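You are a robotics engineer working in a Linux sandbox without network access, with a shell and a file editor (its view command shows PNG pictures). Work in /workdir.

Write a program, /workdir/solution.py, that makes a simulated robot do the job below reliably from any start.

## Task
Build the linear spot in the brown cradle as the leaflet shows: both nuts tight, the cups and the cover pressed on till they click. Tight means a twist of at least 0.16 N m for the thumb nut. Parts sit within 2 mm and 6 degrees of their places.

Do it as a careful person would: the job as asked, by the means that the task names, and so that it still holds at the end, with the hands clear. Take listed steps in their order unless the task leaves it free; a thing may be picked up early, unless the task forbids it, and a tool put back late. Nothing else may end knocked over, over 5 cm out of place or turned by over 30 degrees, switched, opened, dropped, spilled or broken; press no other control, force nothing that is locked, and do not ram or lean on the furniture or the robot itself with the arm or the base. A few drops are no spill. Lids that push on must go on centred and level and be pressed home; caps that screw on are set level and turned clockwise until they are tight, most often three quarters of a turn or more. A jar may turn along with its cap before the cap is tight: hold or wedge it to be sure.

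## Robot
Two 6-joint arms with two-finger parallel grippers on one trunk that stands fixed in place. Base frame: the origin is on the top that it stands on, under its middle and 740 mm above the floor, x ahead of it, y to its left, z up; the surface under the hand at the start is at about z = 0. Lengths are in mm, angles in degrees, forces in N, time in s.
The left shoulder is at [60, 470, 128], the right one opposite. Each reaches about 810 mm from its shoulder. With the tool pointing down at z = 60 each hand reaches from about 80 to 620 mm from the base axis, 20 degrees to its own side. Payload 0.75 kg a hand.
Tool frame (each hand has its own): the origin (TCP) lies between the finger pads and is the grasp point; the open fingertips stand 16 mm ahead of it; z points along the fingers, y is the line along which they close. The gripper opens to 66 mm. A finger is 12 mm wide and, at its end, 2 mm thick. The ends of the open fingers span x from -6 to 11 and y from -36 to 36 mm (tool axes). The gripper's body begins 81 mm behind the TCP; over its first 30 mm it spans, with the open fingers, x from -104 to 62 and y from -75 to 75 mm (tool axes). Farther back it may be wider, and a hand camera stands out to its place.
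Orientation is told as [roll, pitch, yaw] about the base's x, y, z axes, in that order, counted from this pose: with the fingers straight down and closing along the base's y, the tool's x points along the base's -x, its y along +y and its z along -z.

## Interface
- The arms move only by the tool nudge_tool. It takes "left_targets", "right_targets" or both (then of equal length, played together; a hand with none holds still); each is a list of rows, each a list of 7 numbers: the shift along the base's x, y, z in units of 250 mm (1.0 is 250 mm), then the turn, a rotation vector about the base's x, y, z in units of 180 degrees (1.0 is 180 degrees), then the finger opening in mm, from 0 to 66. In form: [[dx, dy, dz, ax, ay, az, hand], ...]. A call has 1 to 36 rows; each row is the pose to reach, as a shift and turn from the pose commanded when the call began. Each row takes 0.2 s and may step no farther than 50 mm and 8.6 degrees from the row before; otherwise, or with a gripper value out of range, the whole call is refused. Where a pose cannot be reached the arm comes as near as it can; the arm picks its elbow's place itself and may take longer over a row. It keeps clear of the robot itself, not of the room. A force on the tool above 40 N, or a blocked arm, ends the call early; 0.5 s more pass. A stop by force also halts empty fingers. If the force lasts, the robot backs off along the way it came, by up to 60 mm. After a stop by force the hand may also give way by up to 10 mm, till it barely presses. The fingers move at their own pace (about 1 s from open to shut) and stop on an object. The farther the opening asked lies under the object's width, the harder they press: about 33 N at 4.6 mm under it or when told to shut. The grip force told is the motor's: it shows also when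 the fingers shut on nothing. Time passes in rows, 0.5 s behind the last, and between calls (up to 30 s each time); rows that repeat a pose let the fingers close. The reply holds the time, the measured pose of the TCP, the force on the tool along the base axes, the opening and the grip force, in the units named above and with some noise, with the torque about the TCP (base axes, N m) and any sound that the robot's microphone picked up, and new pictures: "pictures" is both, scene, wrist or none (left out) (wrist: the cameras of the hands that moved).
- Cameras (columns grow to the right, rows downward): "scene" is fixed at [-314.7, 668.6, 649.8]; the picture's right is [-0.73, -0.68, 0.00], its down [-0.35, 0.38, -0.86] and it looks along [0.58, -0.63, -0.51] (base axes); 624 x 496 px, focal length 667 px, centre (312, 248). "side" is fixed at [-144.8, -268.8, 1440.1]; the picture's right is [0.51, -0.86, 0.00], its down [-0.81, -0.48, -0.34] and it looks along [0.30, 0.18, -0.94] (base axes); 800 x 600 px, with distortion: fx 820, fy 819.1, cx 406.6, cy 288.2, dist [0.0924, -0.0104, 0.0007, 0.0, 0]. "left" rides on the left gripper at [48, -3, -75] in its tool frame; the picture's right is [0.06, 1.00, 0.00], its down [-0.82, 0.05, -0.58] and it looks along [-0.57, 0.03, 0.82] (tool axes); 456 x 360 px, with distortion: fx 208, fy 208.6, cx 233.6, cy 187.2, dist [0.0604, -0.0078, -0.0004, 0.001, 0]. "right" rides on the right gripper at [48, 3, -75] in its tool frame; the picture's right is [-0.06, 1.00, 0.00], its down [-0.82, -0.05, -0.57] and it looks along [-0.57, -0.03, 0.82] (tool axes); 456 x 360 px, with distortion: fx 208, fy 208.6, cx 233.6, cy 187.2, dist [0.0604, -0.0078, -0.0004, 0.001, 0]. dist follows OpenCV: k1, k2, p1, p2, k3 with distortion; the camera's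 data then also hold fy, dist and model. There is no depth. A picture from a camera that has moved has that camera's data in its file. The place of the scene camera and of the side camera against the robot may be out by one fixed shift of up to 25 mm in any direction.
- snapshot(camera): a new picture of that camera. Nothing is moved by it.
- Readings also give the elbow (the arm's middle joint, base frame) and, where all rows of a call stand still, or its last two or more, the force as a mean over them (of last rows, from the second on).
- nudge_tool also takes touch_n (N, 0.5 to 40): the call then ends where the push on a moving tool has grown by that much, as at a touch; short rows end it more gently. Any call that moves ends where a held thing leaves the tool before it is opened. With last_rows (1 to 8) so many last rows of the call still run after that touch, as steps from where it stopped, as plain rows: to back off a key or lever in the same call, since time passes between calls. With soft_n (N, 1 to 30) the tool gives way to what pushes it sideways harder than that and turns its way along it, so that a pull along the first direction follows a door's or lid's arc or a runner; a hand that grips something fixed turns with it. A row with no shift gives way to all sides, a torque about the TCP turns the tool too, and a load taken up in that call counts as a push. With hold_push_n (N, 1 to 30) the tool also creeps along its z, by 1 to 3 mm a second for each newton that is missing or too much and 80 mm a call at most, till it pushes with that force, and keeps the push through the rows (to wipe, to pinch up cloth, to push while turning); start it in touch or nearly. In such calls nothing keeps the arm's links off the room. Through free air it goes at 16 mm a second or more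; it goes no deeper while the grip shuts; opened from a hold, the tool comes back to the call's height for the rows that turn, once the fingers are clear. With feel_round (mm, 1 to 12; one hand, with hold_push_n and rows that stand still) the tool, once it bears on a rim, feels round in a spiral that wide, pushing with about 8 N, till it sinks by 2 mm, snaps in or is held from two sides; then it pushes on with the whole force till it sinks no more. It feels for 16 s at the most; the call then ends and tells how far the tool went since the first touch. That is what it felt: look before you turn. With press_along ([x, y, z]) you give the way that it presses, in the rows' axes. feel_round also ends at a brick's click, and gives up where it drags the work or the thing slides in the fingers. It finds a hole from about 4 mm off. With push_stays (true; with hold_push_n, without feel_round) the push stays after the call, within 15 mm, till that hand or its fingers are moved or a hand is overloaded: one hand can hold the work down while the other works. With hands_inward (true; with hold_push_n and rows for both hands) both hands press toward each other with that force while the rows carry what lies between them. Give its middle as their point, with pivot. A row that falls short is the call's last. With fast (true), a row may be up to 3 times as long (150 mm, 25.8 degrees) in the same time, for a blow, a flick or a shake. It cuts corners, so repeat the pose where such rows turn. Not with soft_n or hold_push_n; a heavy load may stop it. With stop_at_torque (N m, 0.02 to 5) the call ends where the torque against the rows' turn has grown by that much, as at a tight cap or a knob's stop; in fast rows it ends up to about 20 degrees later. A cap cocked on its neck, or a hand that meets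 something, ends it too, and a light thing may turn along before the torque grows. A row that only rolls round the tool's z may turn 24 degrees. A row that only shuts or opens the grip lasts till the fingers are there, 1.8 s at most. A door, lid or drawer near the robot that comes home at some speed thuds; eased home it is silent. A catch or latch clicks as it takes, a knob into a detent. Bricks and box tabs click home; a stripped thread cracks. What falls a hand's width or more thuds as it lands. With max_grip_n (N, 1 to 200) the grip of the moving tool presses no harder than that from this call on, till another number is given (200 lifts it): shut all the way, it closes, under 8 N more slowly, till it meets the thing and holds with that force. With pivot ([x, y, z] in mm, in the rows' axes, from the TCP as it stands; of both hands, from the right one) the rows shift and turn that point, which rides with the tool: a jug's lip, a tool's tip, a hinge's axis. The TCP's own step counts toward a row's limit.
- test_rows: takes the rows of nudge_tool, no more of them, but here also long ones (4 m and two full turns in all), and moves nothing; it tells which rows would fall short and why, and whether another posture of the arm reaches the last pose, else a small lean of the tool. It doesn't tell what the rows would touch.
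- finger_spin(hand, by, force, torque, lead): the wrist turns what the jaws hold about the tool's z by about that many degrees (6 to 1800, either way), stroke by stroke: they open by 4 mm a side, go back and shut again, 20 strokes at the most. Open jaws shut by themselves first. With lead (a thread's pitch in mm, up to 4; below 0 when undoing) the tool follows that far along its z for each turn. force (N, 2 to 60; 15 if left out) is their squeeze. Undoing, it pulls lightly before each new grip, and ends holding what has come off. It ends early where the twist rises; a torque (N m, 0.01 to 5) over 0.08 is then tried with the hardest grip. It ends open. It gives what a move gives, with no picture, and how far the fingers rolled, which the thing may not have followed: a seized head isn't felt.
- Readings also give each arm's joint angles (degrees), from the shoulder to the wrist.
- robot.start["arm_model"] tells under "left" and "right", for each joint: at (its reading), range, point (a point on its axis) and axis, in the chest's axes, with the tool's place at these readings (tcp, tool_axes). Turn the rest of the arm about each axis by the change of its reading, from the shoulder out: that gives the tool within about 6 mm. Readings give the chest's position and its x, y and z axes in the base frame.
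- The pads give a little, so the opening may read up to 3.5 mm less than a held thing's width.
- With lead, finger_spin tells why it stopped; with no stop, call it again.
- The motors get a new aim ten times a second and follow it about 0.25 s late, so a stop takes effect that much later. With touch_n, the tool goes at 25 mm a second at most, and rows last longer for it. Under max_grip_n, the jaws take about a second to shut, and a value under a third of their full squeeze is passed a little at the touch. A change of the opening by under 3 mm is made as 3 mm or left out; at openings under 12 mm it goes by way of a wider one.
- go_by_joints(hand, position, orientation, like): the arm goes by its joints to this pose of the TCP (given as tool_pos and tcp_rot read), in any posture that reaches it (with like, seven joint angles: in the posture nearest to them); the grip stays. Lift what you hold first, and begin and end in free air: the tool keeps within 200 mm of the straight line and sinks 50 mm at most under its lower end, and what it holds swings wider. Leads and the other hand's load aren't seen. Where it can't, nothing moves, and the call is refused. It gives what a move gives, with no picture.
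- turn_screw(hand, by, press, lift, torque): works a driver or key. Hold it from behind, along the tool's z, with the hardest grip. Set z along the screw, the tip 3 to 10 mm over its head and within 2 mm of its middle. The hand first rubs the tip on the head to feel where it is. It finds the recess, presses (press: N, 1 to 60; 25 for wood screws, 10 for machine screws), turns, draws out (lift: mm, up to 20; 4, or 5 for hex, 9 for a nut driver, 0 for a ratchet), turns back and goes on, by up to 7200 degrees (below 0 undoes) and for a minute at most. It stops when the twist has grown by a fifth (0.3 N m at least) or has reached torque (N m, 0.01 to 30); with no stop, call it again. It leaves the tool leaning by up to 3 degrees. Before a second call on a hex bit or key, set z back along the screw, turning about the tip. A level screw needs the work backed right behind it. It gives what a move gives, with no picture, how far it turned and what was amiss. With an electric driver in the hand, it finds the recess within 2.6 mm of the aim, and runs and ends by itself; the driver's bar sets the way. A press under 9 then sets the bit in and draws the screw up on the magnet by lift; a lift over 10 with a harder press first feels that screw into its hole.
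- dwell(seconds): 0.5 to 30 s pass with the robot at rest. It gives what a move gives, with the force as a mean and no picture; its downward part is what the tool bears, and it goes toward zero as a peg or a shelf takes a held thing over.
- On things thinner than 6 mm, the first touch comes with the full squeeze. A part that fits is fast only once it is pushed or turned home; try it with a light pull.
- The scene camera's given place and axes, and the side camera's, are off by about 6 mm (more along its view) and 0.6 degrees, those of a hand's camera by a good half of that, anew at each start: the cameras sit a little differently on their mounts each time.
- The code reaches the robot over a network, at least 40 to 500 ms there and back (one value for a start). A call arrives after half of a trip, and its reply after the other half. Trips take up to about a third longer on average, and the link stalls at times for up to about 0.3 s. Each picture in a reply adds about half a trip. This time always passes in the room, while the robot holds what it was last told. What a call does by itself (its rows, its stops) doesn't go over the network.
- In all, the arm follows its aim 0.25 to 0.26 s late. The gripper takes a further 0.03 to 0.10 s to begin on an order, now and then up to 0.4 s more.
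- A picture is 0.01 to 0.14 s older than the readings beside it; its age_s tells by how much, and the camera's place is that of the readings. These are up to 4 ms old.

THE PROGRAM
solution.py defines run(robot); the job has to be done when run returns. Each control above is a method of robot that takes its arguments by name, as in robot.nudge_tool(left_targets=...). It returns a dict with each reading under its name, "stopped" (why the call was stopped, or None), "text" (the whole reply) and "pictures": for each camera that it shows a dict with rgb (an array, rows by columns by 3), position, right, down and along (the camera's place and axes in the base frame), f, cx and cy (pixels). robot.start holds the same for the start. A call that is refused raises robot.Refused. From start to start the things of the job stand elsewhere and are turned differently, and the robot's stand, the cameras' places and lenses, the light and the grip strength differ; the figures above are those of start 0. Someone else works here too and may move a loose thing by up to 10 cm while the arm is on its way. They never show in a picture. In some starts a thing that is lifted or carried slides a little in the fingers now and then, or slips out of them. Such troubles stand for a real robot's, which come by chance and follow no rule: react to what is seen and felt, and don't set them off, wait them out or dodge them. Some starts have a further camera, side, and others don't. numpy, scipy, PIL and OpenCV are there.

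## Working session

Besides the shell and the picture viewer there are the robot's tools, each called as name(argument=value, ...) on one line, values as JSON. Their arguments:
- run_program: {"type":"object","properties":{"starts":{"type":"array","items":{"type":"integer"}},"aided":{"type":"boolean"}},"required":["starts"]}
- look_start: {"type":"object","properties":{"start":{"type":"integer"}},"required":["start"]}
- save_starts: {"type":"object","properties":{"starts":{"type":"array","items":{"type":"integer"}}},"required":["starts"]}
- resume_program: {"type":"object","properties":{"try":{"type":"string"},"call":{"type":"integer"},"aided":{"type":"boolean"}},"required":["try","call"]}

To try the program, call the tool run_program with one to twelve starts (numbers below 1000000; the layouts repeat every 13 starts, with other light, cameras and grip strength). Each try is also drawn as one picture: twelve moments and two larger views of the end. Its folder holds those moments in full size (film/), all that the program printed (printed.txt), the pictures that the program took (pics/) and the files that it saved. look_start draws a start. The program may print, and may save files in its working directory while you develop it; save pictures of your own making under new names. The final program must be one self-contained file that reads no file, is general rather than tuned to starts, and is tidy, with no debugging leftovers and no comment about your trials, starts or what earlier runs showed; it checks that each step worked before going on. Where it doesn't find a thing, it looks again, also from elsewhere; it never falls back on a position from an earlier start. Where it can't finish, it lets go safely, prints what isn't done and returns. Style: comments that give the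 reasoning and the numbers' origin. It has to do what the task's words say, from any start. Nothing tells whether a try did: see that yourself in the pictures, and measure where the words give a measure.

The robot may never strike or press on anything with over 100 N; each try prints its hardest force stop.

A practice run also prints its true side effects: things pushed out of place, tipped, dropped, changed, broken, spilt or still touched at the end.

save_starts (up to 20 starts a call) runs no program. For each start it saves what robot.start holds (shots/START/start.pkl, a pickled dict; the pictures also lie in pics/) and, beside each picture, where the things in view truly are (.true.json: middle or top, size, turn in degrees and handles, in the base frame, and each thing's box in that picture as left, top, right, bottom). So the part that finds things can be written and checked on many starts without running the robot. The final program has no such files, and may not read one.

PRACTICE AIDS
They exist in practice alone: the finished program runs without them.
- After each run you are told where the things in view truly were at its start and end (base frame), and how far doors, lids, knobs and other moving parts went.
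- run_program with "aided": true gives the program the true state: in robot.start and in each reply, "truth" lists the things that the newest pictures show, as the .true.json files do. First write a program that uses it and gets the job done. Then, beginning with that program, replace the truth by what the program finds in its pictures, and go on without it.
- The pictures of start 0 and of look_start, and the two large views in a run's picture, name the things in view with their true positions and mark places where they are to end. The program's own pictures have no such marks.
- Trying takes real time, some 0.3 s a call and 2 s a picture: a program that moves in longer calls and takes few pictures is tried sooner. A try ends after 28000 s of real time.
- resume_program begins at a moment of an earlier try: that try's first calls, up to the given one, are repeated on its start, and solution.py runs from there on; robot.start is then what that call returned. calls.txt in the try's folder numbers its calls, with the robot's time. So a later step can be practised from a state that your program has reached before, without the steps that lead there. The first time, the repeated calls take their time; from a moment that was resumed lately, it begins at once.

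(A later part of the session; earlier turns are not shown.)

```bash
cd /workdir/dev; sed -n 285,416p src/i_job.py
```

```text
        """Finds the part in the fingers. Once lifted it can slide along the pads, and a long one
        can turn between them."""
        picture = arm.look()
        pitches = (0, -4, 4, -9, 9, -15, 15) if is_long(arm.held.kind) else (0,)
        slips = sorted(itertools.product((0, -5, 5), (0, 4, 8), pitches), key=np.linalg.norm) if lifted else [(0, 0, 0)]
        guesses = [shift(x, 0, z + 12) @ turn('y', pitch * DEG) @ shift(0, 0, -12) @ arm.hold for x, z, pitch in slips]
        fit = best_fit([(picture, arm.camera_on_tool())], arm.held.shape, guesses, within(arm.hold, doubt),
                       good=0.7, lead=0.15)
        note('  in hand', gap_of(fit.pose, arm.hold), round(fit.score, 2), round(fit.count), arm.width)
        if fit.score < 0.4 or not arm.holds():
            raise Trouble('the %s has slipped' % arm.held.kind)
        arm.hold, arm.held.pose = fit.pose, picture.tool @ fit.pose

    # ---- Setting on ----
    def watch(self, arm, goal, height):
        """The own camera sees little beside a long part, and judges its pitch poorly. So the other
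        one comes to where it sees the part's end from the side and from above."""
        watcher, across = arm.other, self.cradle[:3, 1]
        end = 95 * is_long(arm.held.kind) * np.sign(goal[1, 0]) * watcher.sign
        below = -15 if arm.held.kind == 'cover' else SIZES[arm.held.kind][2] / 2
        target = carry(levelled(goal, height), (end, 0, below))
        others = np.vstack([self.room.balls_of(arm) + (0, 0, z, 0) for z in (goal[2, 3] - height, 0, APPROACH)])
        tool = self.room.viewpoint(watcher, target, (across + UP, -across + UP), 135, others)
        if tool is None:
            return [arm]
        self.travel(watcher, tool, 66)
        return [watcher, arm]

    def measure(self, arm, goal, doubt, lookers):
        """Finds the held part against the assembly, and so how the hand in effect holds it."""
        thing, pictures = arm.held, [looker.look() for looker in lookers]
        thing.pose = pictures[-1].tool @ arm.hold
        views = [self.steadied(picture, goal[:3, 3]) for picture in pictures]
        guesses = [thing.pose @ shift(x) for x in ((0, -4, 4, -8, 8) if is_long(thing.kind) else (0,))]
        guesses.append(pictures[-1].tool @ self.first_hold)
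        fit = best_fit(views, thing.shape, guesses, doubt, gather(self.room.things(thing)))
        note('  measured', gap_of(fit.pose, thing.pose), round(fit.score, 2), 'off', gap_of(fit.pose, goal))
        if fit.score < 0.55:
            return self.in_hand(arm, spread(1, 1.5))
        thing.pose, arm.hold = fit.pose, inverse(pictures[-1].tool) @ fit.pose

    def line_up(self, arm, gate, lookers):
        """Leaves the part hovering so that the shoulder lowers it straight through a gate, and
        tells whether it is within the 2 mm that the tapers take up."""
        twist = (0.25 if is_long(arm.held.kind) else 1.5) * DEG
        arm.go(arm.over(gate @ inverse(arm.hold), HOVER), step=6)
        for doubt, near in ((spread((2.5, 1, 1), 1), 0.9), (spread(0.4, 0.4), 0.45)):
            self.measure(arm, gate, doubt, lookers)
            off = arm.settle(gate @ inverse(arm.hold), arm.hold[:3, 3], near, twist)
            note('  settled', self.link.robot.n, arm.offset(gate @ inverse(arm.hold), arm.hold[:3, 3])[0] / (1, 1, DEG))
        return off < 2.0

    def lower_part(self, arm, place, height, force=4.0, sway=SWAY):
        """Lowers the held part toward a height, steering it down to a place. Gives the height reached."""
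        reached = arm.lower(place @ inverse(arm.hold), arm.hold[:3, 3], height - place[2, 3], force, sway)
        note('  lowered to', height, self.link.robot.n, gap_of(arm.tool @ arm.hold, place), self.link.reply[arm.side + '_wrist_force'])
        return reached + place[2, 3]

    def thread(self, arm, goal, lookers):
        """Takes the held part through its gates and down. Tells whether it got there."""
        step = STEPS[arm.held.kind]
        for height in step.gates:
            gate, below = levelled(goal, height), max(height - 5, step.let_go)
            if (arm.tool @ arm.hold)[2, 3] < height + HOVER:
                arm.settle(gate @ inverse(arm.hold), arm.hold[:3, 3], 0.3, 0.2 * DEG)
                note('  at the gate', gap_of(arm.tool @ arm.hold, levelled(goal, height)))
            elif not self.line_up(arm, gate, lookers):
                return False
            if all(self.lower_part(arm, gate, below, 4.0, sway) > below + 3 for sway in (SWAY, 2 * SWAY)):
                return False
        if below > step.let_go:
            self.lower_part(arm, goal, step.let_go, 2.0 if arm.held.kind == 'clip' else 4.0)
        x, y, z = (arm.tool @ arm.hold - goal)[:3, 3]
        return math.hypot(x, y) < 4 and z < max(10, step.let_go - step.seat + 4)

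    def insert(self, arm, goal):
        """Gives the arms whose cameras see the part at its place."""
        top = STEPS[arm.held.kind].gates[0]
        above = levelled(goal, top + HOVER + 12)
        self.travel(arm, above @ inverse(arm.hold))
        lookers = [arm]
        for attempt in range(3):
            self.in_hand(arm, spread(1, 1.5))
            slid = np.linalg.norm(arm.hold[:3, 3] - self.first_hold[:3, 3]) > 1.3
            if len(lookers) == 1 and (is_long(arm.held.kind) or slid or attempt):
                lookers = self.watch(arm, goal, top + HOVER)
            if self.thread(arm, goal, lookers):
                return lookers
            arm.rise(above[2, 3] - (arm.tool @ arm.hold)[2, 3])
        raise Trouble('the %s does not go on' % arm.held.kind)

    def release(self, arm):
        thing = arm.held
        thing.pose, arm.held, arm.load = arm.tool @ arm.hold, None, 0.0
        arm.relax()
        arm.grip(span(thing.kind, arm.hold) + 7)
        if abs(arm.tool[2, 1]) > 0.5:
            # The hand leans sideways, with one finger under the part.
            arm.go(arm.tool @ shift(0, 0, -25), step=5)
        arm.rise()

    def set_down(self, arm, spot):
        thing = arm.held
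        self.travel(arm, shift(0, 0, 15) @ spot @ inverse(arm.hold))
        self.in_hand(arm, spread(1, 1.5))
        arm.go(shift(0, 0, 4) @ spot @ inverse(arm.hold), step=5)
        self.lower_part(arm, spot, spot[2, 3] - 1.5, 2.0, 0.0)
        self.release(arm)
        thing.pose = shift(np.r_[thing.pose[:2, 3] - spot[:2, 3], 0]) @ spot
        if spot[2, 2] < 0.99:
            self.lose(thing)            # it was let go leaning, and has dropped onto a face

    # ---- Making fast ----
    def regrip(self, arm, seat, roll):
        """Takes a nut anew, with the wrist rolled back and the fingertips 6 mm over the nut's seat."""
        arm.grip(SIZES['nut'][1] + 9)
        if arm.lost:
            arm.rise()
        tool = hand_pose(carry(seat, (0, 0, 6 + TIP[2])), 0.0)
        tool = tool @ turn('z', roll - arm.angles_for(tool)[5])
        arm.roll(roll, 22 * DEG)
        x, y, z = (arm.tool - tool)[:3, 3]
        if abs(z) > 3.0:
            arm.go(shift(0, 0, max(4.0, z - 15)) @ tool, step=8)
        if abs(z) > 3.0 or math.hypot(x, y) > 2.0:
            arm.settle(tool, np.zeros(3), 1.0, 5 * DEG)
            arm.lower(tool, np.zeros(3))
            arm.relax()
        note('   regrip', self.link.robot.n, arm.tool[:3, 3] - tool[:3, 3])
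        if abs(arm.grip(0) - SIZES['nut'][1]) > 3:
            raise Trouble('the nut is not between the fingers')
```

```bash
cd /workdir/dev; cat src/f_motion.py
```

```text
# --------------------------------------------------------------------------------------
# Moving an arm. All poses are true ones; they are turned into commands at the last moment.
# --------------------------------------------------------------------------------------
REACH = 588.0           # shoulder to wrist; the straight arm is 606 long
JOINT_LOW = np.array([-170, -100, 8, -170, 12, -170]) * DEG
JOINT_HIGH = np.array([170, 68, 170, 170, 122, 170]) * DEG
# Wrist, ends of the rail, camera housing (tool axes), and how near test_rows lets each come to the base's axis.
KEEP_OFF = np.array([(0, 0, -HAND, 148), (0, 52, -98, 142), (0, -52, -98, 142), (-78, 0, -108, 120)])
STIFFNESS = np.array([43, 250, 227, 37, 45, 20]) * 1000.0     # N mm for a radian of lead
WEIGHTS = (5.8, 3.3, 4.4)       # N that the motors leave uncarried at elbow, wrist and hand
BAND = np.array([0.25, 0.40, 0.28, 0.14, 0.11, 0.29]) * DEG
BAND_PER_SAG = np.array([0, 0.3, 0.2, 0, 0, 0])
MOST_LEAD = np.array([9, 9, 9, 0.8, 0.8, 1.5]) * DEG       # at the wrist, about 3 N sideways
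MOST_DRAG = 0.75 * DEG  # about 6 N at the hand; the shoulder's friction differs by half of that
APPROACH = 30.0         # the straight way down to a grasp, clear of a small part
SWAY = 1.7              # mm at the hand; just enough to break the wrist loose


def hand_pose(position, heading, tilt=0.0, roll=0.0):
    """Fingers down, the camera looking toward `heading`, the fingertips leaning that way by `tilt`."""
    return shift(np.array(position, float)) @ turn('z', heading) @ turn('y', -tilt) @ turn('x', roll) @ FINGERS_DOWN


def span(kind, hold):
    """A part's size between the pads, given its pose in the tool."""
    length, width, height = SIZES[kind]
    return (length + COIL * (kind == 'clip'), width, height)[np.abs(hold[1, :3]).argmax()]


class Trouble(Exception):
    """A step did not work as planned."""


class Link:
    """The robot and its newest reply, which holds the readings of both arms."""

    def __init__(self, robot):
        self.robot, self.reply = robot, robot.start
        self.snaps = 0

    def call(self, name, **arguments):
        try:
            self.reply = getattr(self.robot, name)(**arguments)
        except self.robot.Refused as refusal:
            raise Trouble(str(refusal))
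        self.snaps += 'snap' in (self.reply.get('heard') or '')
        return self.reply


class Arm(Kinematics):
    """Each joint is a spring between command and link, with dry friction. So a command is the
    wanted angle, plus the spring's stretch under gravity and any wanted push, plus the friction's
    dead band in the way of travel."""

    def __init__(self, link, side):
        super().__init__(side, link.reply)
        self.link = link
        self.aim = self.read_pose(link.reply)           # the commanded pose, in the readings' terms
        self.lost = True                                # is that pose only an estimate?
        self.opening = 66.0
        self.held = self.hold = None                    # the part in the fingers, and its pose in the tool
        self.load = 0.0                                 # N, the weight of what the hand holds
        self.drag = 0.0                                 # by which this shoulder's dead band is wider

    @property
    def angles(self):
        return self.read_angles(self.link.reply)

    @property
    def commanded(self):
        return self.angles_for(self.aim, False)

    @property
    def tool(self):
        return self.chain(self.angles)[-1]

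    @property
    def width(self):
        return self.link.reply[self.side + '_grip_width']

    def is_held_up(self):
        """In free air the upward force reads 2 N at most, but for the load's weight."""
        return self.link.reply[self.side + '_wrist_force'][2] + self.load > 2.5

    def holds(self):
        """The pads give, so the opening reads about 1 mm under the part's width."""
        return abs(self.width - span(self.held.kind, self.hold) + 1.0) < 5

    def held_balls(self):
        return moved(self.hold, outline_balls(self.held.kind))

    def stretch(self, angles, force, point=(0, 0, 0)):
        """How far the commands must lead for the hand to exert a force at a point (tool axes)."""
        frames = self.chain(angles)
        return force @ self.motions(frames, carry(frames[-1], point))[:3] / STIFFNESS

    def sag(self, angles):
        frames = self.chain(angles)
        places = (frames[2][:3, 3], frames[4][:3, 3], carry(frames[5], (-10, 0, -120)), frames[5][:3, 3])
        torque = sum(weight * self.motions(frames, place)[2] * (np.arange(6) < joints)
                     for weight, place, joints in zip((*WEIGHTS, self.load), places, (2, 4, 6, 6)))
        return torque / STIFFNESS

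    def rest(self, angles):
        """The command under which the arm stays where it is."""
        return angles + self.sag(angles)

    def band(self, angles):
        return BAND + BAND_PER_SAG * np.abs(self.sag(angles))

    def strain(self, tool, spare=0.0):
        """0 for an easy posture, more toward a straight arm or a joint's end, infinite beyond."""
        points = carry(tool, KEEP_OFF[:, :3]) - self.shoulder
        length = np.linalg.norm(points[0])
        if length > REACH - spare or (np.hypot(*points.T[:2]) < KEEP_OFF[:, 3] + spare).any():
            return math.inf
        angles = self.angles_for(tool)
        room = np.minimum(angles - JOINT_LOW, JOINT_HIGH - angles) / DEG
        if room.min() < spare:
            return math.inf
        return (max(0.0, length - 540) / 25) ** 2 + (np.maximum(0, 1 - room / (15, 15, 15, 120, 12, 90)) ** 2).sum() * 3

    def raised(self, tool, height):
        """The pose lifted to at least that height, and drawn in as far as the reach demands."""
        tool = shift(0, 0, max(0.0, height - tool[2, 3])) @ tool
        wrist = carry(tool, (0, 0, -HAND)) - self.shoulder
        excess = math.hypot(*wrist[:2]) - math.sqrt((REACH - 1) ** 2 - wrist[2] ** 2)
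        return shift(-unit(wrist * (1, 1, 0)) * max(0.0, excess)) @ tool

    def polar(self, tool):
        """Azimuth, radius and height about the shoulder, lean, and roll. Blending these keeps a
        path within reach and the wrist's roll off its end stops."""
        x, y = tool[:2, 3] - self.shoulder[:2]
        azimuth = math.atan2(y, x)
        local = FINGERS_DOWN @ turn('z', -azimuth) @ tool
        lean = unit(np.cross(UP, local[:3, 2])) * math.acos(min(1.0, local[2, 2]))
        roll = yaw_of(inverse(from_twist(np.r_[0, 0, 0, lean])) @ local)
        return np.r_[azimuth, math.hypot(x, y), tool[2, 3], lean[:2], roll]

    def from_polar(self, polar):
        azimuth, radius, height, lean_x, lean_y, roll = polar
        return (lying(*self.shoulder[:2], azimuth, height) @ shift(radius) @ FINGERS_DOWN
                @ from_twist([0, 0, 0, lean_x, lean_y, 0]) @ turn('z', roll))

    def path(self, goal, start=None, step=28.0):
        """Poses for the rows to a goal, starting and ending gently."""
        a, b = self.polar(self.tool if start is None else start), self.polar(goal)
        change = b - a
        length = math.hypot(change[0] * max(a[1], b[1]), change[1], change[2])
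        swing = abs(change[5] - change[0]) + math.hypot(*change[3:5]) * 1.5
        count = max(1, math.ceil(max(length / step, swing / (6 * DEG))))
        part = np.arange(1, count + 1) / count
        return [self.from_polar(a + change * t) for t in part - 0.25 * np.sin(2 * math.pi * part) / (2 * math.pi)]

    def command(self, commands, opening=None, **options):
        """One call, with a row for each set of joint commands."""
        self.opening = self.opening if opening is None else float(np.clip(opening, 0, 66))
        aims = [self.chain(angles, False)[-1] for angles in commands] or [self.aim]
        rows = [[*difference(aim, self.aim) / np.repeat((250, math.pi), 3), self.opening] for aim in aims]
        options.setdefault('pictures', 'none')
        reply = self.link.call('nudge_tool', **{self.side + '_targets': np.array(rows).tolist()}, **options)
        self.aim = aims[-1]
        short = [name for name in reply if 'out of reach' in name]
        if reply['stopped'] or short:
            # A stop makes the measured pose the commanded one, under which the arm would sink.
            self.lost = True
            if reply['stopped']:
                self.aim = self.read_pose(reply)
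            raise Trouble(reply['stopped'] or short[0])
        return reply

    def reset(self, tool):
        """Rows are relative, and the command is not told. Only this move sets it outright."""
        aim = self.chain(self.rest(self.angles_for(tool)), False)[-1]
        orientation = Rotation.from_matrix((aim @ FINGERS_DOWN)[:3, :3]).as_euler('xyz', degrees=True)
        self.link.call('go_by_joints', hand=self.side, position=aim[:3, 3].tolist(), orientation=orientation.tolist())
        self.aim, self.lost = aim, False

    def follow(self, poses, opening=None, **options):
        """The arm trails by 0.25 s, so the last pose is held for two more rows. Then the lead is
        taken back, or the joints would creep on by it."""
        before, lead, commands = self.angles, np.zeros(6), []
        for pose in poses:
            angles = self.angles_for(pose)
            lead = np.clip(lead + 5 * (angles - before), -self.band(angles), self.band(angles))
            commands.append(self.rest(angles) + lead)
            before = angles
        commands += [commands[-1]] * 2 + [self.rest(before)]
        while len(commands) > 36:
            self.command(commands[:30], opening)
            commands = commands[30:]
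        return self.command(commands, opening, **options)

    def go(self, goal, opening=None, step=28.0, **options):
        if math.dist(carry(goal, (0, 0, -HAND)), self.shoulder) > REACH + 12:
            raise Trouble('the %s arm does not reach that far' % self.side)
        return self.follow(self.path(goal, step=step), opening, **options)

    def look(self):
        """A row that stands still brings the joint readings with the picture; a snapshot does not."""
        return HandPicture(self, self.command([], pictures='wrist'))

    def grip(self, opening, **options):
        self.command([], opening, **options)
        return self.width

    def ease(self, commands, sway=0.0):
        """Blends into new commands. The wrist's joints stick, then jump by 1 to 2 mm at the hand;
        swayed in a shrinking spiral of so many mm they come to rest within 0.5 mm instead."""
        start = self.commanded
        count = max(4 if sway else 2, 1 + int(np.abs(commands - start).sum() / (3 * DEG)))
        rows = [start + (commands - start) * min(1, k / count) for k in range(1, max(count, 12 * bool(sway)) + 2)]
        for k, row in enumerate(rows[:12]):
            phase = (k + 0.5) * math.pi / 2
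            row[3:] += np.array([math.sin(phase), math.cos(phase), math.cos(phase)]) * sway / HAND * (1 - k / 12)
        return self.command(rows)

    def relax(self, push=0.0):
        """Takes all lead off the joints, but for a downward push of so many N."""
        self.ease(self.rest(self.angles) + self.stretch(self.angles, -push * UP))

    def over(self, goal, height):
        """The pose from which the shoulder alone swings the hand down by so many mm to a goal."""
        angles = self.angles_for(goal)
        return self.chain(angles + np.eye(6)[1] * height / self.motions(self.chain(angles), goal[:3, 3])[2, 1])[-1]

    def offset(self, goal, point):
        """What a point of the hand (tool axes) lacks to its goal once the shoulder has swung it to
        the goal's height (x, y and turn about z), and the wrist's turns that would make it up."""
        frames = self.chain(self.angles)
        here = frames[-1] @ shift(np.array(point, float))
        slopes = self.motions(frames, here[:3, 3])
        level = (np.eye(6) - np.outer(slopes[:, 1], np.eye(6)[2]) / slopes[2, 1])[[0, 1, 5]]
        gap = level @ difference(goal @ shift(np.array(point, float)), here)
        return gap, np.r_[0, 0, 0, np.linalg.solve(level @ slopes[:, 3:], gap)]

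    def steered(self, goal, point):
        """The commands with the wrist's moved on toward the goal's line. The three big joints are
        too coarse for this, and are left as they stick."""
        rest = self.rest(self.angles)
        return rest + np.clip(self.commanded + 0.65 * self.offset(goal, point)[1] - rest, -MOST_LEAD, MOST_LEAD)

    def settle(self, goal, point, near=0.5, twist=1.0 * DEG):
        """Lines a point of the hand up over its goal. Gives the mm by which it is still off."""
        for attempt in range(8):
            gap = self.offset(goal, point)[0]
            if np.hypot(*gap[:2]) < near and abs(gap[2]) < twist:
                break
            if np.hypot(*gap[:2]) > 3.0 and attempt < 2:
                self.go(self.over(goal, max(6.0, self.tool[2, 3] - goal[2, 3])), step=4)
            else:
                self.ease(self.steered(goal, point), SWAY)
        return np.hypot(*self.offset(goal, point)[0][:2])

    def lower(self, goal, point, height=0.0, force=4.0, sway=SWAY):
        """Lets a point of the hand down by the shoulder to so many mm over its goal, or till it is
        held up with about that force. Above the goal the wrist keeps it in line; below, guides do.
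        Gives the height reached."""
        before = math.inf
        for _ in range(20):
            angles = self.angles
            frames = self.chain(angles)
            here = carry(frames[-1], point)
            over, lever = here[2] - carry(goal, point)[2], -self.motions(frames, here)[2, 1]
            rest, band = self.rest(angles)[1], self.band(angles)[1] + self.drag
            lead, most = self.commanded[1] - rest, band + force * lever / STIFFNESS[1]
            stalled = lead > most - 0.05 * DEG and before - over < 0.3
            if over < height + 0.6 or (stalled and (self.is_held_up() or self.drag >= MOST_DRAG)):
                break
            if stalled:
                self.drag, most = self.drag + MOST_DRAG / 5, most + MOST_DRAG / 5
            commands = self.steered(goal, point) if over > 0 else self.commanded
            lead = max(lead, 0.2 * band) + (0.6 + 0.6 * (over - height)) / lever
            commands[1], before = rest + min(lead, most), over
            self.ease(commands, sway)
        # With its lead left on, the shoulder would creep on by 0.3 mm a second.
        self.ease(self.commanded - np.eye(6)[1] * lead)
        return carry(self.tool, point)[2] - carry(goal, point)[2]

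    def roll(self, angle, step, **options):
        """Turns the last joint alone to an angle, by so much a row. Gives the torque against it."""
        start = self.commanded
        count = max(1, math.ceil(abs(angle - start[5]) / step))
        rows = [start + np.eye(6)[5] * (angle - start[5]) * k / count for k in range(1, count + 1)]
        return self.command(rows + rows[-1:] * 2, **options)[self.side + '_wrist_torque'][2]

    def push(self, point):
        """Loads the joints' springs just as a downward force at the point needs, so the hand does
        not lean sideways on the work, by 3 N more each time till something snaps. The friction
        takes about 4 N of it; 40 N would stop the robot."""
        angles, start, snaps = self.angles, carry(self.tool, point), self.link.snaps
        rest, lead, before = self.rest(angles), self.stretch(angles, -UP, point), 0
        for force in range(12, 37, 3):
            ramp = np.linspace(before, force, 2 + (force - before) // 2)[1:]
            self.command([rest + lead * part for part in (*ramp, force)])
            before = force
            note('  pushed', force, carry(self.tool, point) - start, self.width, self.link.reply[self.side + '_wrist_force'])
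            if self.link.snaps > snaps or np.linalg.norm(carry(self.tool, point) - start) > 9:
                break
        self.command([rest + lead * part for part in np.linspace(before, 0, 7)[1:]])

    def rise(self, height=APPROACH):
        """Straight up and out of the work, where a lost command can be set anew."""
        self.go(self.raised(self.tool, self.tool[2, 3] + height), step=8)
        if self.lost:
            self.reset(self.tool)
```

```bash
cd /workdir; grep -n "CLIP" runs/063_start78/out.txt | head; awk '/^CLIP/{c++} c==1' runs/063_start78/out.txt | cut -c1-200 | head -70
```

```text
578:CLIP 1021 2365 right True 0.4 [ 286.95 -375.02   -0.08] [ 332.24 -139.12   25.  ] tilt 5 9.0
622:CLIP 1109 2568 right True 0.4 [ 287.09 -374.93   -0.15] [ 332.24 -139.12   25.  ] tilt 5 9.0
666:CLIP 1195 2755 right True 0.4 [ 286.55 -375.72   -0.28] [ 332.24 -139.12   25.  ] tilt 5 9.0
710:CLIP 1277 2929 right True 0.4 [ 286.42 -375.51   -0.25] [ 332.24 -139.12   25.  ] tilt 5 9.0
754:CLIP 1364 3121 right True 0.4 [ 286.42 -375.36   -0.07] [ 332.24 -139.12   25.  ] tilt 5 9.0
798:CLIP 1451 3310 right True 0.4 [ 285.39 -375.88   -0.14] [ 332.24 -139.12   25.  ] tilt 5 9.0
842:CLIP 1530 3476 right True 0.4 [ 286.11 -375.73   -0.19] [ 332.24 -139.12   25.  ] tilt 5 9.0
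886:CLIP 1615 3662 right True 0.4 [ 285.75 -374.98   -0.16] [ 332.24 -139.12   25.  ] tilt 5 9.0
CLIP 1021 2365 right True 0.4 [ 286.95 -375.02   -0.08] [ 332.24 -139.12   25.  ] tilt 5 9.0
  refit clip [ 0.13 -0.02 -0.02  0.11  0.15  0.05] 0.98 50
  refit clip [-0.18  0.27 -0.13  0.04  0.06 -0.04] 1.0 54
  at grasp [ 0.37  1.04  0.49 -1.31  0.17  0.03]
  in hand [-0.03 -1.75 -0.06  0.04  0.07 -0.46] 0.99 36 21.4
  in hand [-0.19 -0.01 -0.15  0.03  0.3  -0.02] 1.0 36 21.4
  in hand [-0.01 -0.13  0.03 -0.39  0.49 -0.06] 1.0 35 21.4
    aligned ['cradle'] [ 0.15 -0.02 -0.03 -0.01 -0.01 -0.01] 0.98 16
    aligned ['sink'] [ 0.07 -0.83  0.01  0.01  0.    0.01] 0.66 254
  measured [-0.73 -0.24  0.28  0.08  0.24  0.11] 1.0 off [-2.48  1.54  6.33  0.61  0.77  0.13]
  settled 1045 [0.45 0.38 0.2 ]
    aligned ['cradle'] [ 0.28 -0.06 -0.    0.   -0.01 -0.02] 1.0 13
    aligned ['sink'] [ 0.04 -0.62  0.01  0.01  0.    0.06] 0.72 255
  measured [ 0.11 -0.01 -0.09 -0.07  0.03 -0.04] 0.99 off [-0.35  0.34  6.19  0.29  0.32 -0.3 ]
  settled 1049 [ 0.   -0.11  0.19]
  lowered to 34.5 1054 [-1.4   0.12 -1.03 -0.19 -0.07  0.05] [0.4, 1.6, 1.4]
  lowered to 34.5 1058 [-2.06  0.05 -0.86 -0.23  0.01 -0.06] [2.1, 1.7, 4.7]
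  in hand [ 0.59  0.15 -0.05 -0.38  0.24 -0.01] 1.0 32 21.4
    aligned ['cradle'] [ 0.03  0.01  0.03  0.    0.   -0.01] 1.0 16
    aligned ['sink'] [ 0.29 -0.25  0.01  0.02  0.    0.11] 0.7 259
  measured [-0.17 -0.29  0.09 -0.11 -0.03 -0.09] 1.0 off [-1.61  1.88  6.27  0.33  0.67  0.14]
  settled 1063 [-0.57 -0.24  0.24]
    aligned ['cradle'] [ 0.36 -0.03 -0.02  0.   -0.02 -0.04] 0.98 16
    aligned ['sink'] [ 0.42 -0.64  0.01  0.01  0.    0.18] 0.69 258
  measured [-0.32 -0.45  0.17  0.1  -0.06 -0.  ] 1.0 off [-1.42  0.85  6.21  0.27  0.48 -0.27]
  settled 1067 [ 0.27 -0.09 -0.05]
  lowered to 34.5 1072 [-1.6  -0.   -0.63 -0.24 -0.19 -0.2 ] [0.2, 2.8, 1.5]
  lowered to 34.5 1076 [-2.16 -0.38 -0.59 -0.27 -0.2  -0.11] [0.7, 1.7, 2.7]
  in hand [ 0.49  0.72 -0.28 -0.21 -0.03  0.24] 1.0 32 21.4
    aligned ['cradle'] [ 0.27 -0.11 -0.06 -0.01 -0.01 -0.02] 0.99 16
    aligned ['sink'] [ 0.29 -0.15  0.    0.01  0.    0.14] 0.66 242
  measured [-0.28 -0.54  0.02 -0.02 -0.05 -0.08] 1.0 off [-2.84  1.99  8.19  0.76  0.85 -0.03]
  settled 1081 [-0.08 -0.57 -0.05]
    aligned ['cradle'] [ 0.22 -0.    0.   -0.   -0.01 -0.04] 0.95 13
    aligned ['sink'] [ 0.29 -0.16 -0.    0.    0.    0.06] 0.68 244
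  measured [ 0.08  0.03 -0.06 -0.02  0.02 -0.03] 0.98 off [-1.57  1.05  7.46  0.53  0.6  -0.02]
  settled 1085 [ 0.22 -0.11  0.03]
  lowered to 34.5 1090 [-1.54  0.8  -0.91 -0.14 -0.19 -0.09] [1.4, 2.7, 2.6]
  lowered to 34.5 1094 [-1.86  0.34 -1.02 -0.21 -0.16  0.01] [0.3, 0.9, 2.2]
   real 2763 cpu 73
TROUBLE 1095 the clip does not go on
  in hand [ 0.01  0.55 -0.19 -0.02  0.03  0.41] 1.0 32 21.4
  lowered to -1.648479670149404 1104 [-0.02 -0.09  0.19 -0.76 -0.09 -0.18] [0.9, 0.3, 1.4]
CHECKPOINT 1109 1109
```

```bash
cd /workdir/dev; grep -n -i "clip\|TABS\|COIL" src/d_parts.py src/h_plan.py src/g_find.py | cut -c1-220; cat t49.py; cat h0.py
```

```text
src/d_parts.py:44:STUDS, CELLS, TABS = (-98, 98), (-64, -32, 0, 32, 64), (-127.2, 127.2)
src/d_parts.py:48:    """The fins hide the foot's edge. The studs' tapered tips, the ledges and the tabs have little contrast."""
src/d_parts.py:85:def clip_shape():
src/d_parts.py:102:    'clip': clip_shape(),
src/d_parts.py:115:         'nut': (22, 22, 14), 'lens': (20.6, 20.6, 15), 'cup': (27.6, 27.6, 20), 'clip': (12.8, 22, 16),
src/d_parts.py:117:COIL = 6.5              # by which a clip's spring stands out from its body, low down on the loop's side
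src/d_parts.py:125:         'clip': ((-0.05, 0.66, 0.38), (0.6, 0.25, 0.3)), 'cover': ((0.62, 0.08, -0.02), (0.35, 0.12, 0.1))}
src/h_plan.py:13:                'lens': 7.8, 'cup': 7, 'clip': 5, 'cover': 20}
src/h_plan.py:20:    ends = {'sink': (-135, 135), 'clip': (-6.4, 33)}.get(kind, (-length / 2, length / 2))
src/h_plan.py:27:    step = 15 if kind in ROUND else 360 if kind == 'clip' else 180
src/h_plan.py:39:    As a last resort a clip is fetched by its back and its coil; at its place there is no room for that."""
src/h_plan.py:49:    if kind == 'clip':
src/h_plan.py:50:        spots += [(0, 0, height, 180)] + ([] if to_fit else [(5, COIL / 2, 3, 90), (5, COIL / 2, 3, 270)])
src/h_plan.py:159:        lean = math.acos(np.clip(thing.pose[2, 2], -1, 1)) / DEG
src/g_find.py:106:        pose = loop_outward(views, fit.pose) if kind == 'clip' else fit.pose
src/g_find.py:121:    """A clip's body is the same both ways round. The wire shows as a line, dark or bright,
src/g_find.py:131:                hidden = SHAPES['clip'].hides(wire[7] + UP * 2, (inverse(guess) @ camera)[:3, 3])
from dv import *
run,name=sys.argv[1:3];calls=list(map(int,sys.argv[3:]))
job,V,L=runpics(run,name);G=job.places('cover')[0];print(G[:3,3],yaw_of(G)/DEG);ims=[]
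for p in V:
    if p.call in calls:
        im=cv2.resize(bgr(p,.7),None,fx=1.45,fy=1.45,interpolation=cv2.INTER_CUBIC)[::-1,::-1].copy();cv2.putText(im,'%d %s'%(p.call,p.arm.side),(3,14),0,.5,(0,255,255));ims.append(im)
while len(ims)%2:ims.append(ims[0]*0)
cv2.imwrite('v/a.png',np.vstack([np.hstack(ims[i:i+2]) for i in range(0,len(ims),2)]));print([p.call for p in V if p.call>calls[0]-60][:50])
import sys; sys.path.insert(0,'/workdir/dev')
import importlib, shutil, os, time
shutil.copy('/workdir/dev/sol.py','sol.py');sys.path.insert(0,os.getcwd())
from sol import *
from rec import *
real=sys.stdout;sys.stdout = open('out.txt', 'w', buffering=1)
def drive(R,job,fresh,last='cover',limit=3):
  advance=Job.advance;t0=time.time();fails={}
  class Enough(Exception):pass
  def adv(self,kind):
    R.tag=kind;R.keep(str(R.n),job)
    try:advance(self,kind)
    except Trouble:
      fails[kind]=fails.get(kind,0)+1
      if fails[kind]>limit:print(traceback.format_exc());raise Enough()
      raise
    finally:print('   real',round(time.time()-t0),'cpu',round(time.process_time()))
  Job.advance=adv
  try:
    if fresh:job.survey()
    for kind in STEPS:
      if not job.is_done(kind):job.finish(kind)
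      if kind==last:break
    R.keep('end',job)
    for arm in job.arms:job.park(arm)
  except Exception: print(traceback.format_exc())
  finally:
    R.save();print('built',len(job.room.built),'troubles',fails,'t',round(job.link.reply['t']),'real',round(time.time()-t0),file=real)
```

```bash
cd /workdir; for s in 79 80 81 82 83 84 85 86 87 88 89; do echo == $s; awk '/^CLIP/{c=1} /^COVER/{c=0} c' runs/063_start$s/out.txt | grep -E "^CLIP|lowered to 34.5|seat clip" | cut -c1-130; done
```

```text
== 79
CLIP 1089 2600 right True 1.0 [ 313.15 -383.02   -0.13] [374.86 -89.79  25.  ] tilt 5 9.0
  lowered to 34.5 1124 [ 0.09 -1.02 -5.94 -0.66 -0.5  -0.08] [-2.3, -0.9, 0.6]
  seat clip 1133 [-0.21 -0.5  -0.17 -0.16  0.73 -0.92] 1.0 53
CLIP 1133 2706 right False 0.4 [ 406.33 -200.16    0.22] [145.   0.   0.] tilt 5 9.0
CLIP 1160 2761 left True 0.4 [145.05  -0.47   0.  ] [373.74 165.7   25.  ] tilt 5 9.0
  lowered to 34.5 1194 [ 0.62  0.3  -5.15  0.09 -0.66  0.09] [2.5, -1.5, -0.7]
  seat clip 1207 [-0.63 -0.14  0.43 -0.56  1.8  -0.14] 1.0 53
== 80
CLIP 1119 2777 right True 3.1 [ 636.39 -276.04    0.46] [ 377.57 -188.56   25.  ] tilt 29 9.0
  lowered to 34.5 1150 [-0.41 -1.08 -5.35 -0.32  0.32  0.05] [1.7, 1.4, 0.0]
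  seat clip 1160 [-0.74 -0.28 -0.26 -0.23  1.82 -0.12] 0.95 56
CLIP 1160 2876 right False 0.4 [ 368.23 -564.17   -0.97] [145.   0.   0.] tilt 5 9.0
CLIP 1195 2957 left True 0.4 [145.31  -0.14   0.  ] [380.33  65.03  25.  ] tilt 5 9.0
  lowered to 34.5 1228 [-1.09  1.05 -4.45  1.03 -0.27 -0.09] [-0.2, 0.1, -1.5]
  seat clip 1238 [-0.47 -0.13  0.72 -0.29  0.91 -0.2 ] 0.92 53
== 81
CLIP 1017 2384 right True 2.6 [ 427.77 -159.29    0.37] [388.48 -86.62  25.  ] tilt 3 9.0
  lowered to 34.5 1050 [-0.09 -1.98 -6.16 -1.02 -0.69  0.18] [-0.8, -0.7, -0.6]
  seat clip 1059 [-0.49 -2.39  0.4   0.3  -1.    0.13] 1.0 48
CLIP 1059 2482 left True 3.3 [191.61 -73.45   0.28] [387.4  168.54  25.  ] tilt 5 9.0
  lowered to 34.5 1093 [ 0.73  1.22 -4.56  0.46 -0.99 -0.06] [-1.0, 0.4, -0.7]
  seat clip 1104 [ 0.42  0.9  -0.23 -0.24  0.17 -0.04] 1.0 44
== 82
CLIP 1023 2687 right True 2.2 [ 237.95 -377.81    0.09] [ 376.33 -187.18   25.  ] tilt 3 9.0
  lowered to 34.5 1051 [ 0.26  0.14 -4.91 -0.55  0.06 -0.26] [1.2, 0.2, -1.5]
  seat clip 1061 [-0.06  0.9   0.07 -0.08 -0.85 -0.68] 1.0 46
CLIP 1061 2783 right False 6.1 [ 457.66 -117.12    0.05] [145.   0.   0.] tilt 5 9.0
CLIP 1089 2849 left True 0.4 [145.01   0.23   0.  ] [378.36  67.42  25.  ] tilt 5 9.0
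  lowered to 34.5 1115 [ 0.06  0.97 -5.11  0.31 -0.1  -0.21] [-1.0, 0.6, -2.0]
  seat clip 1126 [-0.8  -0.5   0.26 -0.45  1.25 -0.02] 1.0 49
== 83
CLIP 1104 2722 right True 0.4 [ 461.26 -317.28    0.19] [ 377.27 -187.12   25.  ] tilt 5 9.0
  lowered to 34.5 1135 [-0.4  -2.16 -5.76  0.09 -0.2   0.02] [-0.7, -0.6, -0.6]
  seat clip 1147 [-0.29 -1.5  -0.39  0.13  0.41 -0.64] 1.0 49
CLIP 1147 2828 right False 0.4 [ 305.94 -394.84    0.28] [145.   0.   0.] tilt 5 9.0
CLIP 1177 2894 left True 0.4 [145.19   0.27   0.  ] [375.74  67.41  25.  ] tilt 5 9.0
  lowered to 34.5 1206 [-0.49  1.17 -5.08 -0.01 -0.17 -0.08] [-1.2, 2.1, -0.1]
  seat clip 1215 [-0.42  0.77  0.73  0.04  1.26 -0.23] 0.92 50
== 84
CLIP 1055 2818 right True 1.6 [ 321.49 -285.92    0.26] [ 378.86 -184.13   25.  ] tilt 5 9.0
  lowered to 34.5 1089 [ 0.79 -0.67 -5.22 -0.32 -0.11  0.07] [0.7, 0.0, -1.2]
  seat clip 1102 [ 0.21 -0.24 -0.23 -0.12  0.79  0.06] 0.98 49
CLIP 1102 2949 left False 11.1 [470.53  37.28   0.41] [145.   0.   0.] tilt 13 3.5
CLIP 1131 3019 left True 0.4 [144.46  -1.02   0.  ] [378.8   71.19  25.  ] tilt 5 9.0
  lowered to 34.5 1160 [-0.19  0.44 -6.09  0.53 -0.54 -0.04] [-0.2, -0.8, -0.6]
  seat clip 1170 [-0.42  0.16  0.78 -0.55  0.87 -0.02] 0.96 50
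== 85
CLIP 1030 2539 right True 0.4 [ 279.92 -203.54    0.3 ] [378.88 -88.43  25.  ] tilt 5 9.0
  lowered to 34.5 1063 [ 0.32 -0.95 -5.28 -0.3   0.05  0.01] [0.4, 0.4, -0.2]
  seat clip 1072 [ 0.08 -0.43 -0.11 -0.02  0.73 -0.19] 1.0 52
CLIP 1072 2640 right False 0.4 [ 201.23 -212.96    0.26] [145.   0.   0.] tilt 5 9.0
CLIP 1098 2689 left True 0.4 [145.05  -0.4    0.  ] [378.93 166.54  25.  ] tilt 5 9.0
  lowered to 34.5 1123 [-0.07  0.43 -5.24 -0.08  0.32 -0.09] [-0.6, -1.4, 0.2]
  seat clip 1132 [-0.13  0.49  0.3  -0.15  1.1  -0.49] 1.0 53
== 86
CLIP 1053 2542 right True 0.4 [ 300.47 -398.51   -0.12] [382.04 -82.08  25.  ] tilt 5 9.0
  lowered to 34.5 1084 [ 0.86 -0.47 -6.11 -0.35 -0.15 -0.14] [-0.5, -0.5, -1.2]
  seat clip 1093 [-0.35  0.61  0.39  0.01  1.18  0.06] 1.0 49
CLIP 1093 2630 right False 0.4 [ 482.94 -268.97    0.12] [145.   0.   0.] tilt 5 9.0
CLIP 1121 2691 left True 0.4 [144.72  -0.1    0.  ] [379.83 173.12  25.  ] tilt 5 9.0
  lowered to 34.5 1150 [-0.12  0.98 -6.21  0.35 -0.27 -0.17] [2.0, -2.2, -1.0]
  seat clip 1159 [-0.07 -0.2   0.37 -0.05  1.56 -0.02] 0.98 53
== 87
CLIP 1000 2323 right True 0.4 [ 254.01 -169.07    0.08] [382.68 -83.58  25.  ] tilt 5 9.0
  lowered to 34.5 1030 [-0.35 -2.37 -6.21 -0.3  -0.04  0.22] [-0.5, -0.1, -1.8]
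  seat clip 1040 [-1.21 -1.61 -0.35 -0.19  1.   -0.03] 1.0 52
CLIP 1040 2410 left False 7.4 [ 83.48 -31.5    0.19] [145.   0.   0.] tilt 19 9.0
CLIP 1069 2474 left True 0.4 [144.44   0.32   0.  ] [381.2  170.63  25.  ] tilt 5 9.0
  lowered to 34.5 1094 [-0.19  0.72 -5.29  0.81 -0.32  0.18] [1.8, -1.0, -0.5]
  seat clip 1105 [-0.57  0.34  0.3   0.21  1.35 -0.23] 0.96 53
== 88
CLIP 1003 2301 left True 0.4 [251.21 -42.72   0.19] [380.02 166.21  25.  ] tilt 5 9.0
  lowered to 34.5 1034 [ 0.5   1.49 -5.57  0.63 -0.01 -0.05] [-1.0, 0.5, -0.1]
  seat clip 1043 [0.12 0.87 0.63 0.   0.95 0.07] 0.98 53
CLIP 1043 2393 right True 2.2 [ 238.   -394.14    0.3 ] [379.28 -88.61  25.  ] tilt 5 9.0
  lowered to 34.5 1070 [-1.12 -1.02 -4.02 -0.39 -0.04  0.18] [0.5, 1.6, 0.0]
  seat clip 1079 [-0.43 -0.75 -0.31  0.23  0.6   0.25] 1.0 50
== 89
CLIP 1217 2779 right True 2.5 [ 223.04 -182.83    0.4 ] [ 326.99 -134.41   25.  ] tilt 3 9.0
  lowered to 34.5 1243 [ 0.66 -0.22 -4.45 -0.1  -0.56 -0.27] [-0.1, -0.9, -2.7]
  seat clip 1252 [ 0.36  0.78 -0.51  0.11 -1.21 -0.01] 1.0 48
CLIP 1252 2855 right False 4.1 [ 211.15 -387.59    0.46] [190.   0.   0.] tilt 29 9.0
CLIP 1278 2913 left True 0.4 [189.86   0.06   0.  ] [324.92 120.29  25.  ] tilt 5 9.0
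  lowered to 34.5 1308 [ 0.12  0.2  -5.55  0.35 -0.22 -0.2 ] [1.7, -2.4, -1.0]
  seat clip 1318 [-0.03 -0.3   0.62 -0.22  1.43  0.11] 0.96 50
```

```bash
cd /workdir/dev; sed -n 40,130p src/d_parts.py; grep -E "calibration|sink at|^SINK|^BAR|^STRIP|^CARRIER|seat (sink|bar|strip|carrier)" ../runs/063_start78/out.txt | cut -c1-170 | head -40; python t49.py 063_start78 1021 1041 1046 1059 1064
```

```text
            shape.line((x0, y, PLATE_TOP), (x1, y, PLATE_TOP), (0, inward, 0), (0, -3 * inward, 0))
    return shape


STUDS, CELLS, TABS = (-98, 98), (-64, -32, 0, 32, 64), (-127.2, 127.2)


def sink_shape():
    """The fins hide the foot's edge. The studs' tapered tips, the ledges and the tabs have little contrast."""
    shape = Shape().box(-113.3, 113.3, -17.55, 17.55, 0, 30, foot=0, upright=0.3)
    for stud, angle in zip(STUDS, (0, math.pi)):
        shape.post(stud, 0, 2.6, 30, 52.5, top=0, foot=0.2)
        end = Shape().box(110, 135.2, -11, 11, 11.5, 14.9, top=0.3, foot=0, upright=0)
        shape.join(end.box(126, 128.5, -5.8, 5.8, 14.9, 28.5, top=0.5, foot=0, upright=0.5), turn('z', angle))
    return shape


def drilled(shape, places, radius, height, weight=1.0):
    """The lower rim shows through a hole, which the solid would hide: only the upper one counts."""
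    for x in places:
        shape.ring((x, 0, height), radius, 5, -height, 0, weight)
    return shape


def strip_shape():
    shape = drilled(Shape().box(-110, 110, -15, 15, 0, 1.6, foot=0), STUDS, 3.75, 1.6)
    for x in CELLS:
        shape.outline_of(x - 4, x + 4, -4, 4, 2.4, -2, -0.8, 0, 0.3)
    return shape


def lens_shape():
    """A short cylinder on a tapered foot."""
    shape = Shape().post(0, 0, 10.3, 6, 15, 0.3, foot=0).ring((0, 0, 6), 10.4, -10.4, 9, 0.3, 0.5)
    shape.post(0, 0, 6.7, 0, 6, 0.3, top=0, foot=1, wall=0)
    shape.is_clear = True
    return shape


def cup_shape():
    """A tube whose wall is rounded off toward a thin rim."""
    shape = Shape().post(0, 0, 13.85, 0, 17.8, top=0).ring((0, 0, 20.4), 13.85, -1.8, -20, 2.6)
    return shape.post(0, 0, 12.1, 0, 20.4, top=0, foot=0, wall=0).ring((0, 0, 20.4), 12.1, 1.8, -20, 0, 0.5)


def clip_shape():
    """The frame is that of the orange body; the wire loop points along +x."""
    shape = Shape().box(-6.4, 6.4, -11, 11, 0, 16, 0.4)
    return shape.outline_of(-2.1, 2.1, -6.6, 6.6, 16, 4, -16).solid(6.4, 33, -7.5, 7.5, 1, 3)


SHAPES = {
    'cradle': with_letters(with_stops(plate_shape(0.15, 0))),      # the bevel blurs the outline
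    'rails': Shape().box(229, 241, -62, 62, 0, 14).box(369, 381, -62, 62, 0, 14),    # in the cradle's frame
    'leaflet': Shape().box(0, 2, -211, 211, 0, 298, top=0.5, foot=1.0, upright=1.0),
    'sink': sink_shape(),
    'bar': drilled(Shape().box(-110, 110, -15, 15, 0, 4), STUDS, 3.7, 4),
    'strip': strip_shape(),
    'carrier': drilled(drilled(Shape().box(-110, 110, -16, 16, 0, 8), STUDS, 3.5, 8), CELLS, 8.34, 8),
    'nut': drilled(Shape().post(0, 0, 11.0, 2.5, 14, top=0).ring((0, 0, 14), 10.5, -7, -2), [0], 3.25, 14),
    'lens': lens_shape(),
    'cup': cup_shape(),
    'clip': clip_shape(),
    'cover': drilled(Shape().box(-116.5, 116.5, -21.5, 21.5, 0, 38, 0.5), CELLS, 14.7, 38),
}
# A part that has fallen over also shows its underside.
FALLEN = {
    'sink': sink_shape().outline_of(-113.3, 113.3, -17.55, 17.55, 0, -35, 30),
    'nut': (Shape().post(0, 0, 11.3, 3.2, 13, top=0, foot=1).post(0, 0, 7.6, 0, 3.2, top=0, foot=0.3, wall=0)
            .ring((0, 0, 14), 10.5, -7, -2).ring((0, 0, 14), 3.25, 5, -14).ring((0, 0, 0), 3.2, 4, 14)),
    'cup': cup_shape().ring((0, 0, 0), 10.9, 2.9, 20),
}
# The leaflet is an A3 board; its frame lies in its lower edge, with z up its face and x behind it.
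LEAFLET_LEAN, LEAFLET_FOOT = 30.3 * DEG, 4.4
SIZES = {'sink': (226, 36, 30), 'bar': (220, 30, 4), 'strip': (220, 30, 1.6), 'carrier': (220, 32, 8),
         'nut': (22, 22, 14), 'lens': (20.6, 20.6, 15), 'cup': (27.6, 27.6, 20), 'clip': (12.8, 22, 16),
         'cover': (233, 43, 38), 'cradle': (290, 90, PLATE_TOP)}
COIL = 6.5              # by which a clip's spring stands out from its body, low down on the loop's side
ROUND, FLAT = ('nut', 'lens', 'cup'), ('bar', 'strip', 'carrier')
# Colour against the table's, in logarithms (brightness, red over green, green over blue): the
# mean and the spread. Metal and gloss vary much in brightness.
TINTS = {'cradle': ((-0.35, 0.40, 0.24), (0.35, 0.13, 0.13)), 'sink': ((0.0, 0.11, -0.09), (0.8, 0.11, 0.075)),
         'bar': ((0.05, 0.50, 0.44), (0.7, 0.2, 0.16)), 'strip': ((0.07, -0.50, 0.32), (0.5, 0.28, 0.2)),
         'carrier': ((0.65, 0.09, 0.02), (0.3, 0.12, 0.1)), 'nut': ((0.15, 0.30, 0.95), (0.8, 0.22, 0.4)),
         'lens': ((0.47, 0.06, -0.05), (0.25, 0.1, 0.08)), 'cup': ((-1.8, 0.04, 0.0), (1.2, 0.3, 0.3)),
         'clip': ((-0.05, 0.66, 0.38), (0.6, 0.25, 0.3)), 'cover': ((0.62, 0.08, -0.02), (0.35, 0.12, 0.1))}


def is_long(kind):
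    return SIZES[kind][0] > 100

calibration [329.1  -12.86] 89.76164106304692
SINK 98 201 left True 0.6 [ 76.94 216.43  -0.68] [329.1  -12.86  10.  ] tilt 5 9.0
  seat sink 148 [-0.31 -1.05  0.14 -1.76 -0.07  0.04] 0.88 283
  sink at [-0.23 -0.19  0.01]
BAR 148 345 left True 6.7 [220.17 324.83   0.14] [329.29 -13.09  40.  ] tilt 13 9.0
  seat bar 204 [ 2.14  1.16  1.29  1.51 -0.3   0.28] 0.88 152
  sink at [-0.54 -0.3   0.13]
STRIP 204 476 left True 5.4 [362.48 291.89  15.15] [329.4 -13.4  44. ] tilt 13 9.0
  seat strip 252 [ 0.21  0.43  0.95 -1.32 -0.08 -0.02] 0.89 82
  sink at [ 0.87 -0.73 -0.09]
CARRIER 252 583 left True 1.9 [450.48 233.53   0.03] [329.84 -11.99  46.  ] tilt 13 9.0
  seat carrier 297 [-0.83  0.29  1.35  0.51  0.01  0.09] 0.85 386
  sink at [ 0.52 -1.37 -0.08]
  sink at [ 0.48 -1.23 -0.34]
  sink at [ 0.11 -1.55 -0.33]
  sink at [ 0.12 -1.41 -0.31]
  sink at [ 0.21 -1.24 -0.36]
  sink at [-0.2  -1.08 -0.32]
  sink at [-0.18 -0.93 -0.44]
  sink at [ 0.04 -1.04 -0.36]
  sink at [ 0.22 -3.39 -0.06]
  sink at [-0.2  -3.25 -0.09]
  sink at [-0.27 -2.68  0.5 ]
  sink at [-0.03 -2.46  0.17]
  sink at [ 0.95 -2.26  0.63]
[331.37 -11.92  36.3 ] 90.39375440458421
[1001, 1003, 1021, 1024, 1027, 1036, 1038, 1040, 1042, 1046, 1060, 1062, 1064, 1078, 1080, 1082, 1098, 1111, 1114, 1123, 1125, 1127, 1129, 1132, 1146, 1148, 1150, 1161, 1163, 1166, 1184, 1197, 1200, 1209, 1211, 1213, 1215, 1218, 1230, 1232, 1234, 1246, 1248, 1251, 1266, 1279, 1282, 1290, 1292, 1294]
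```

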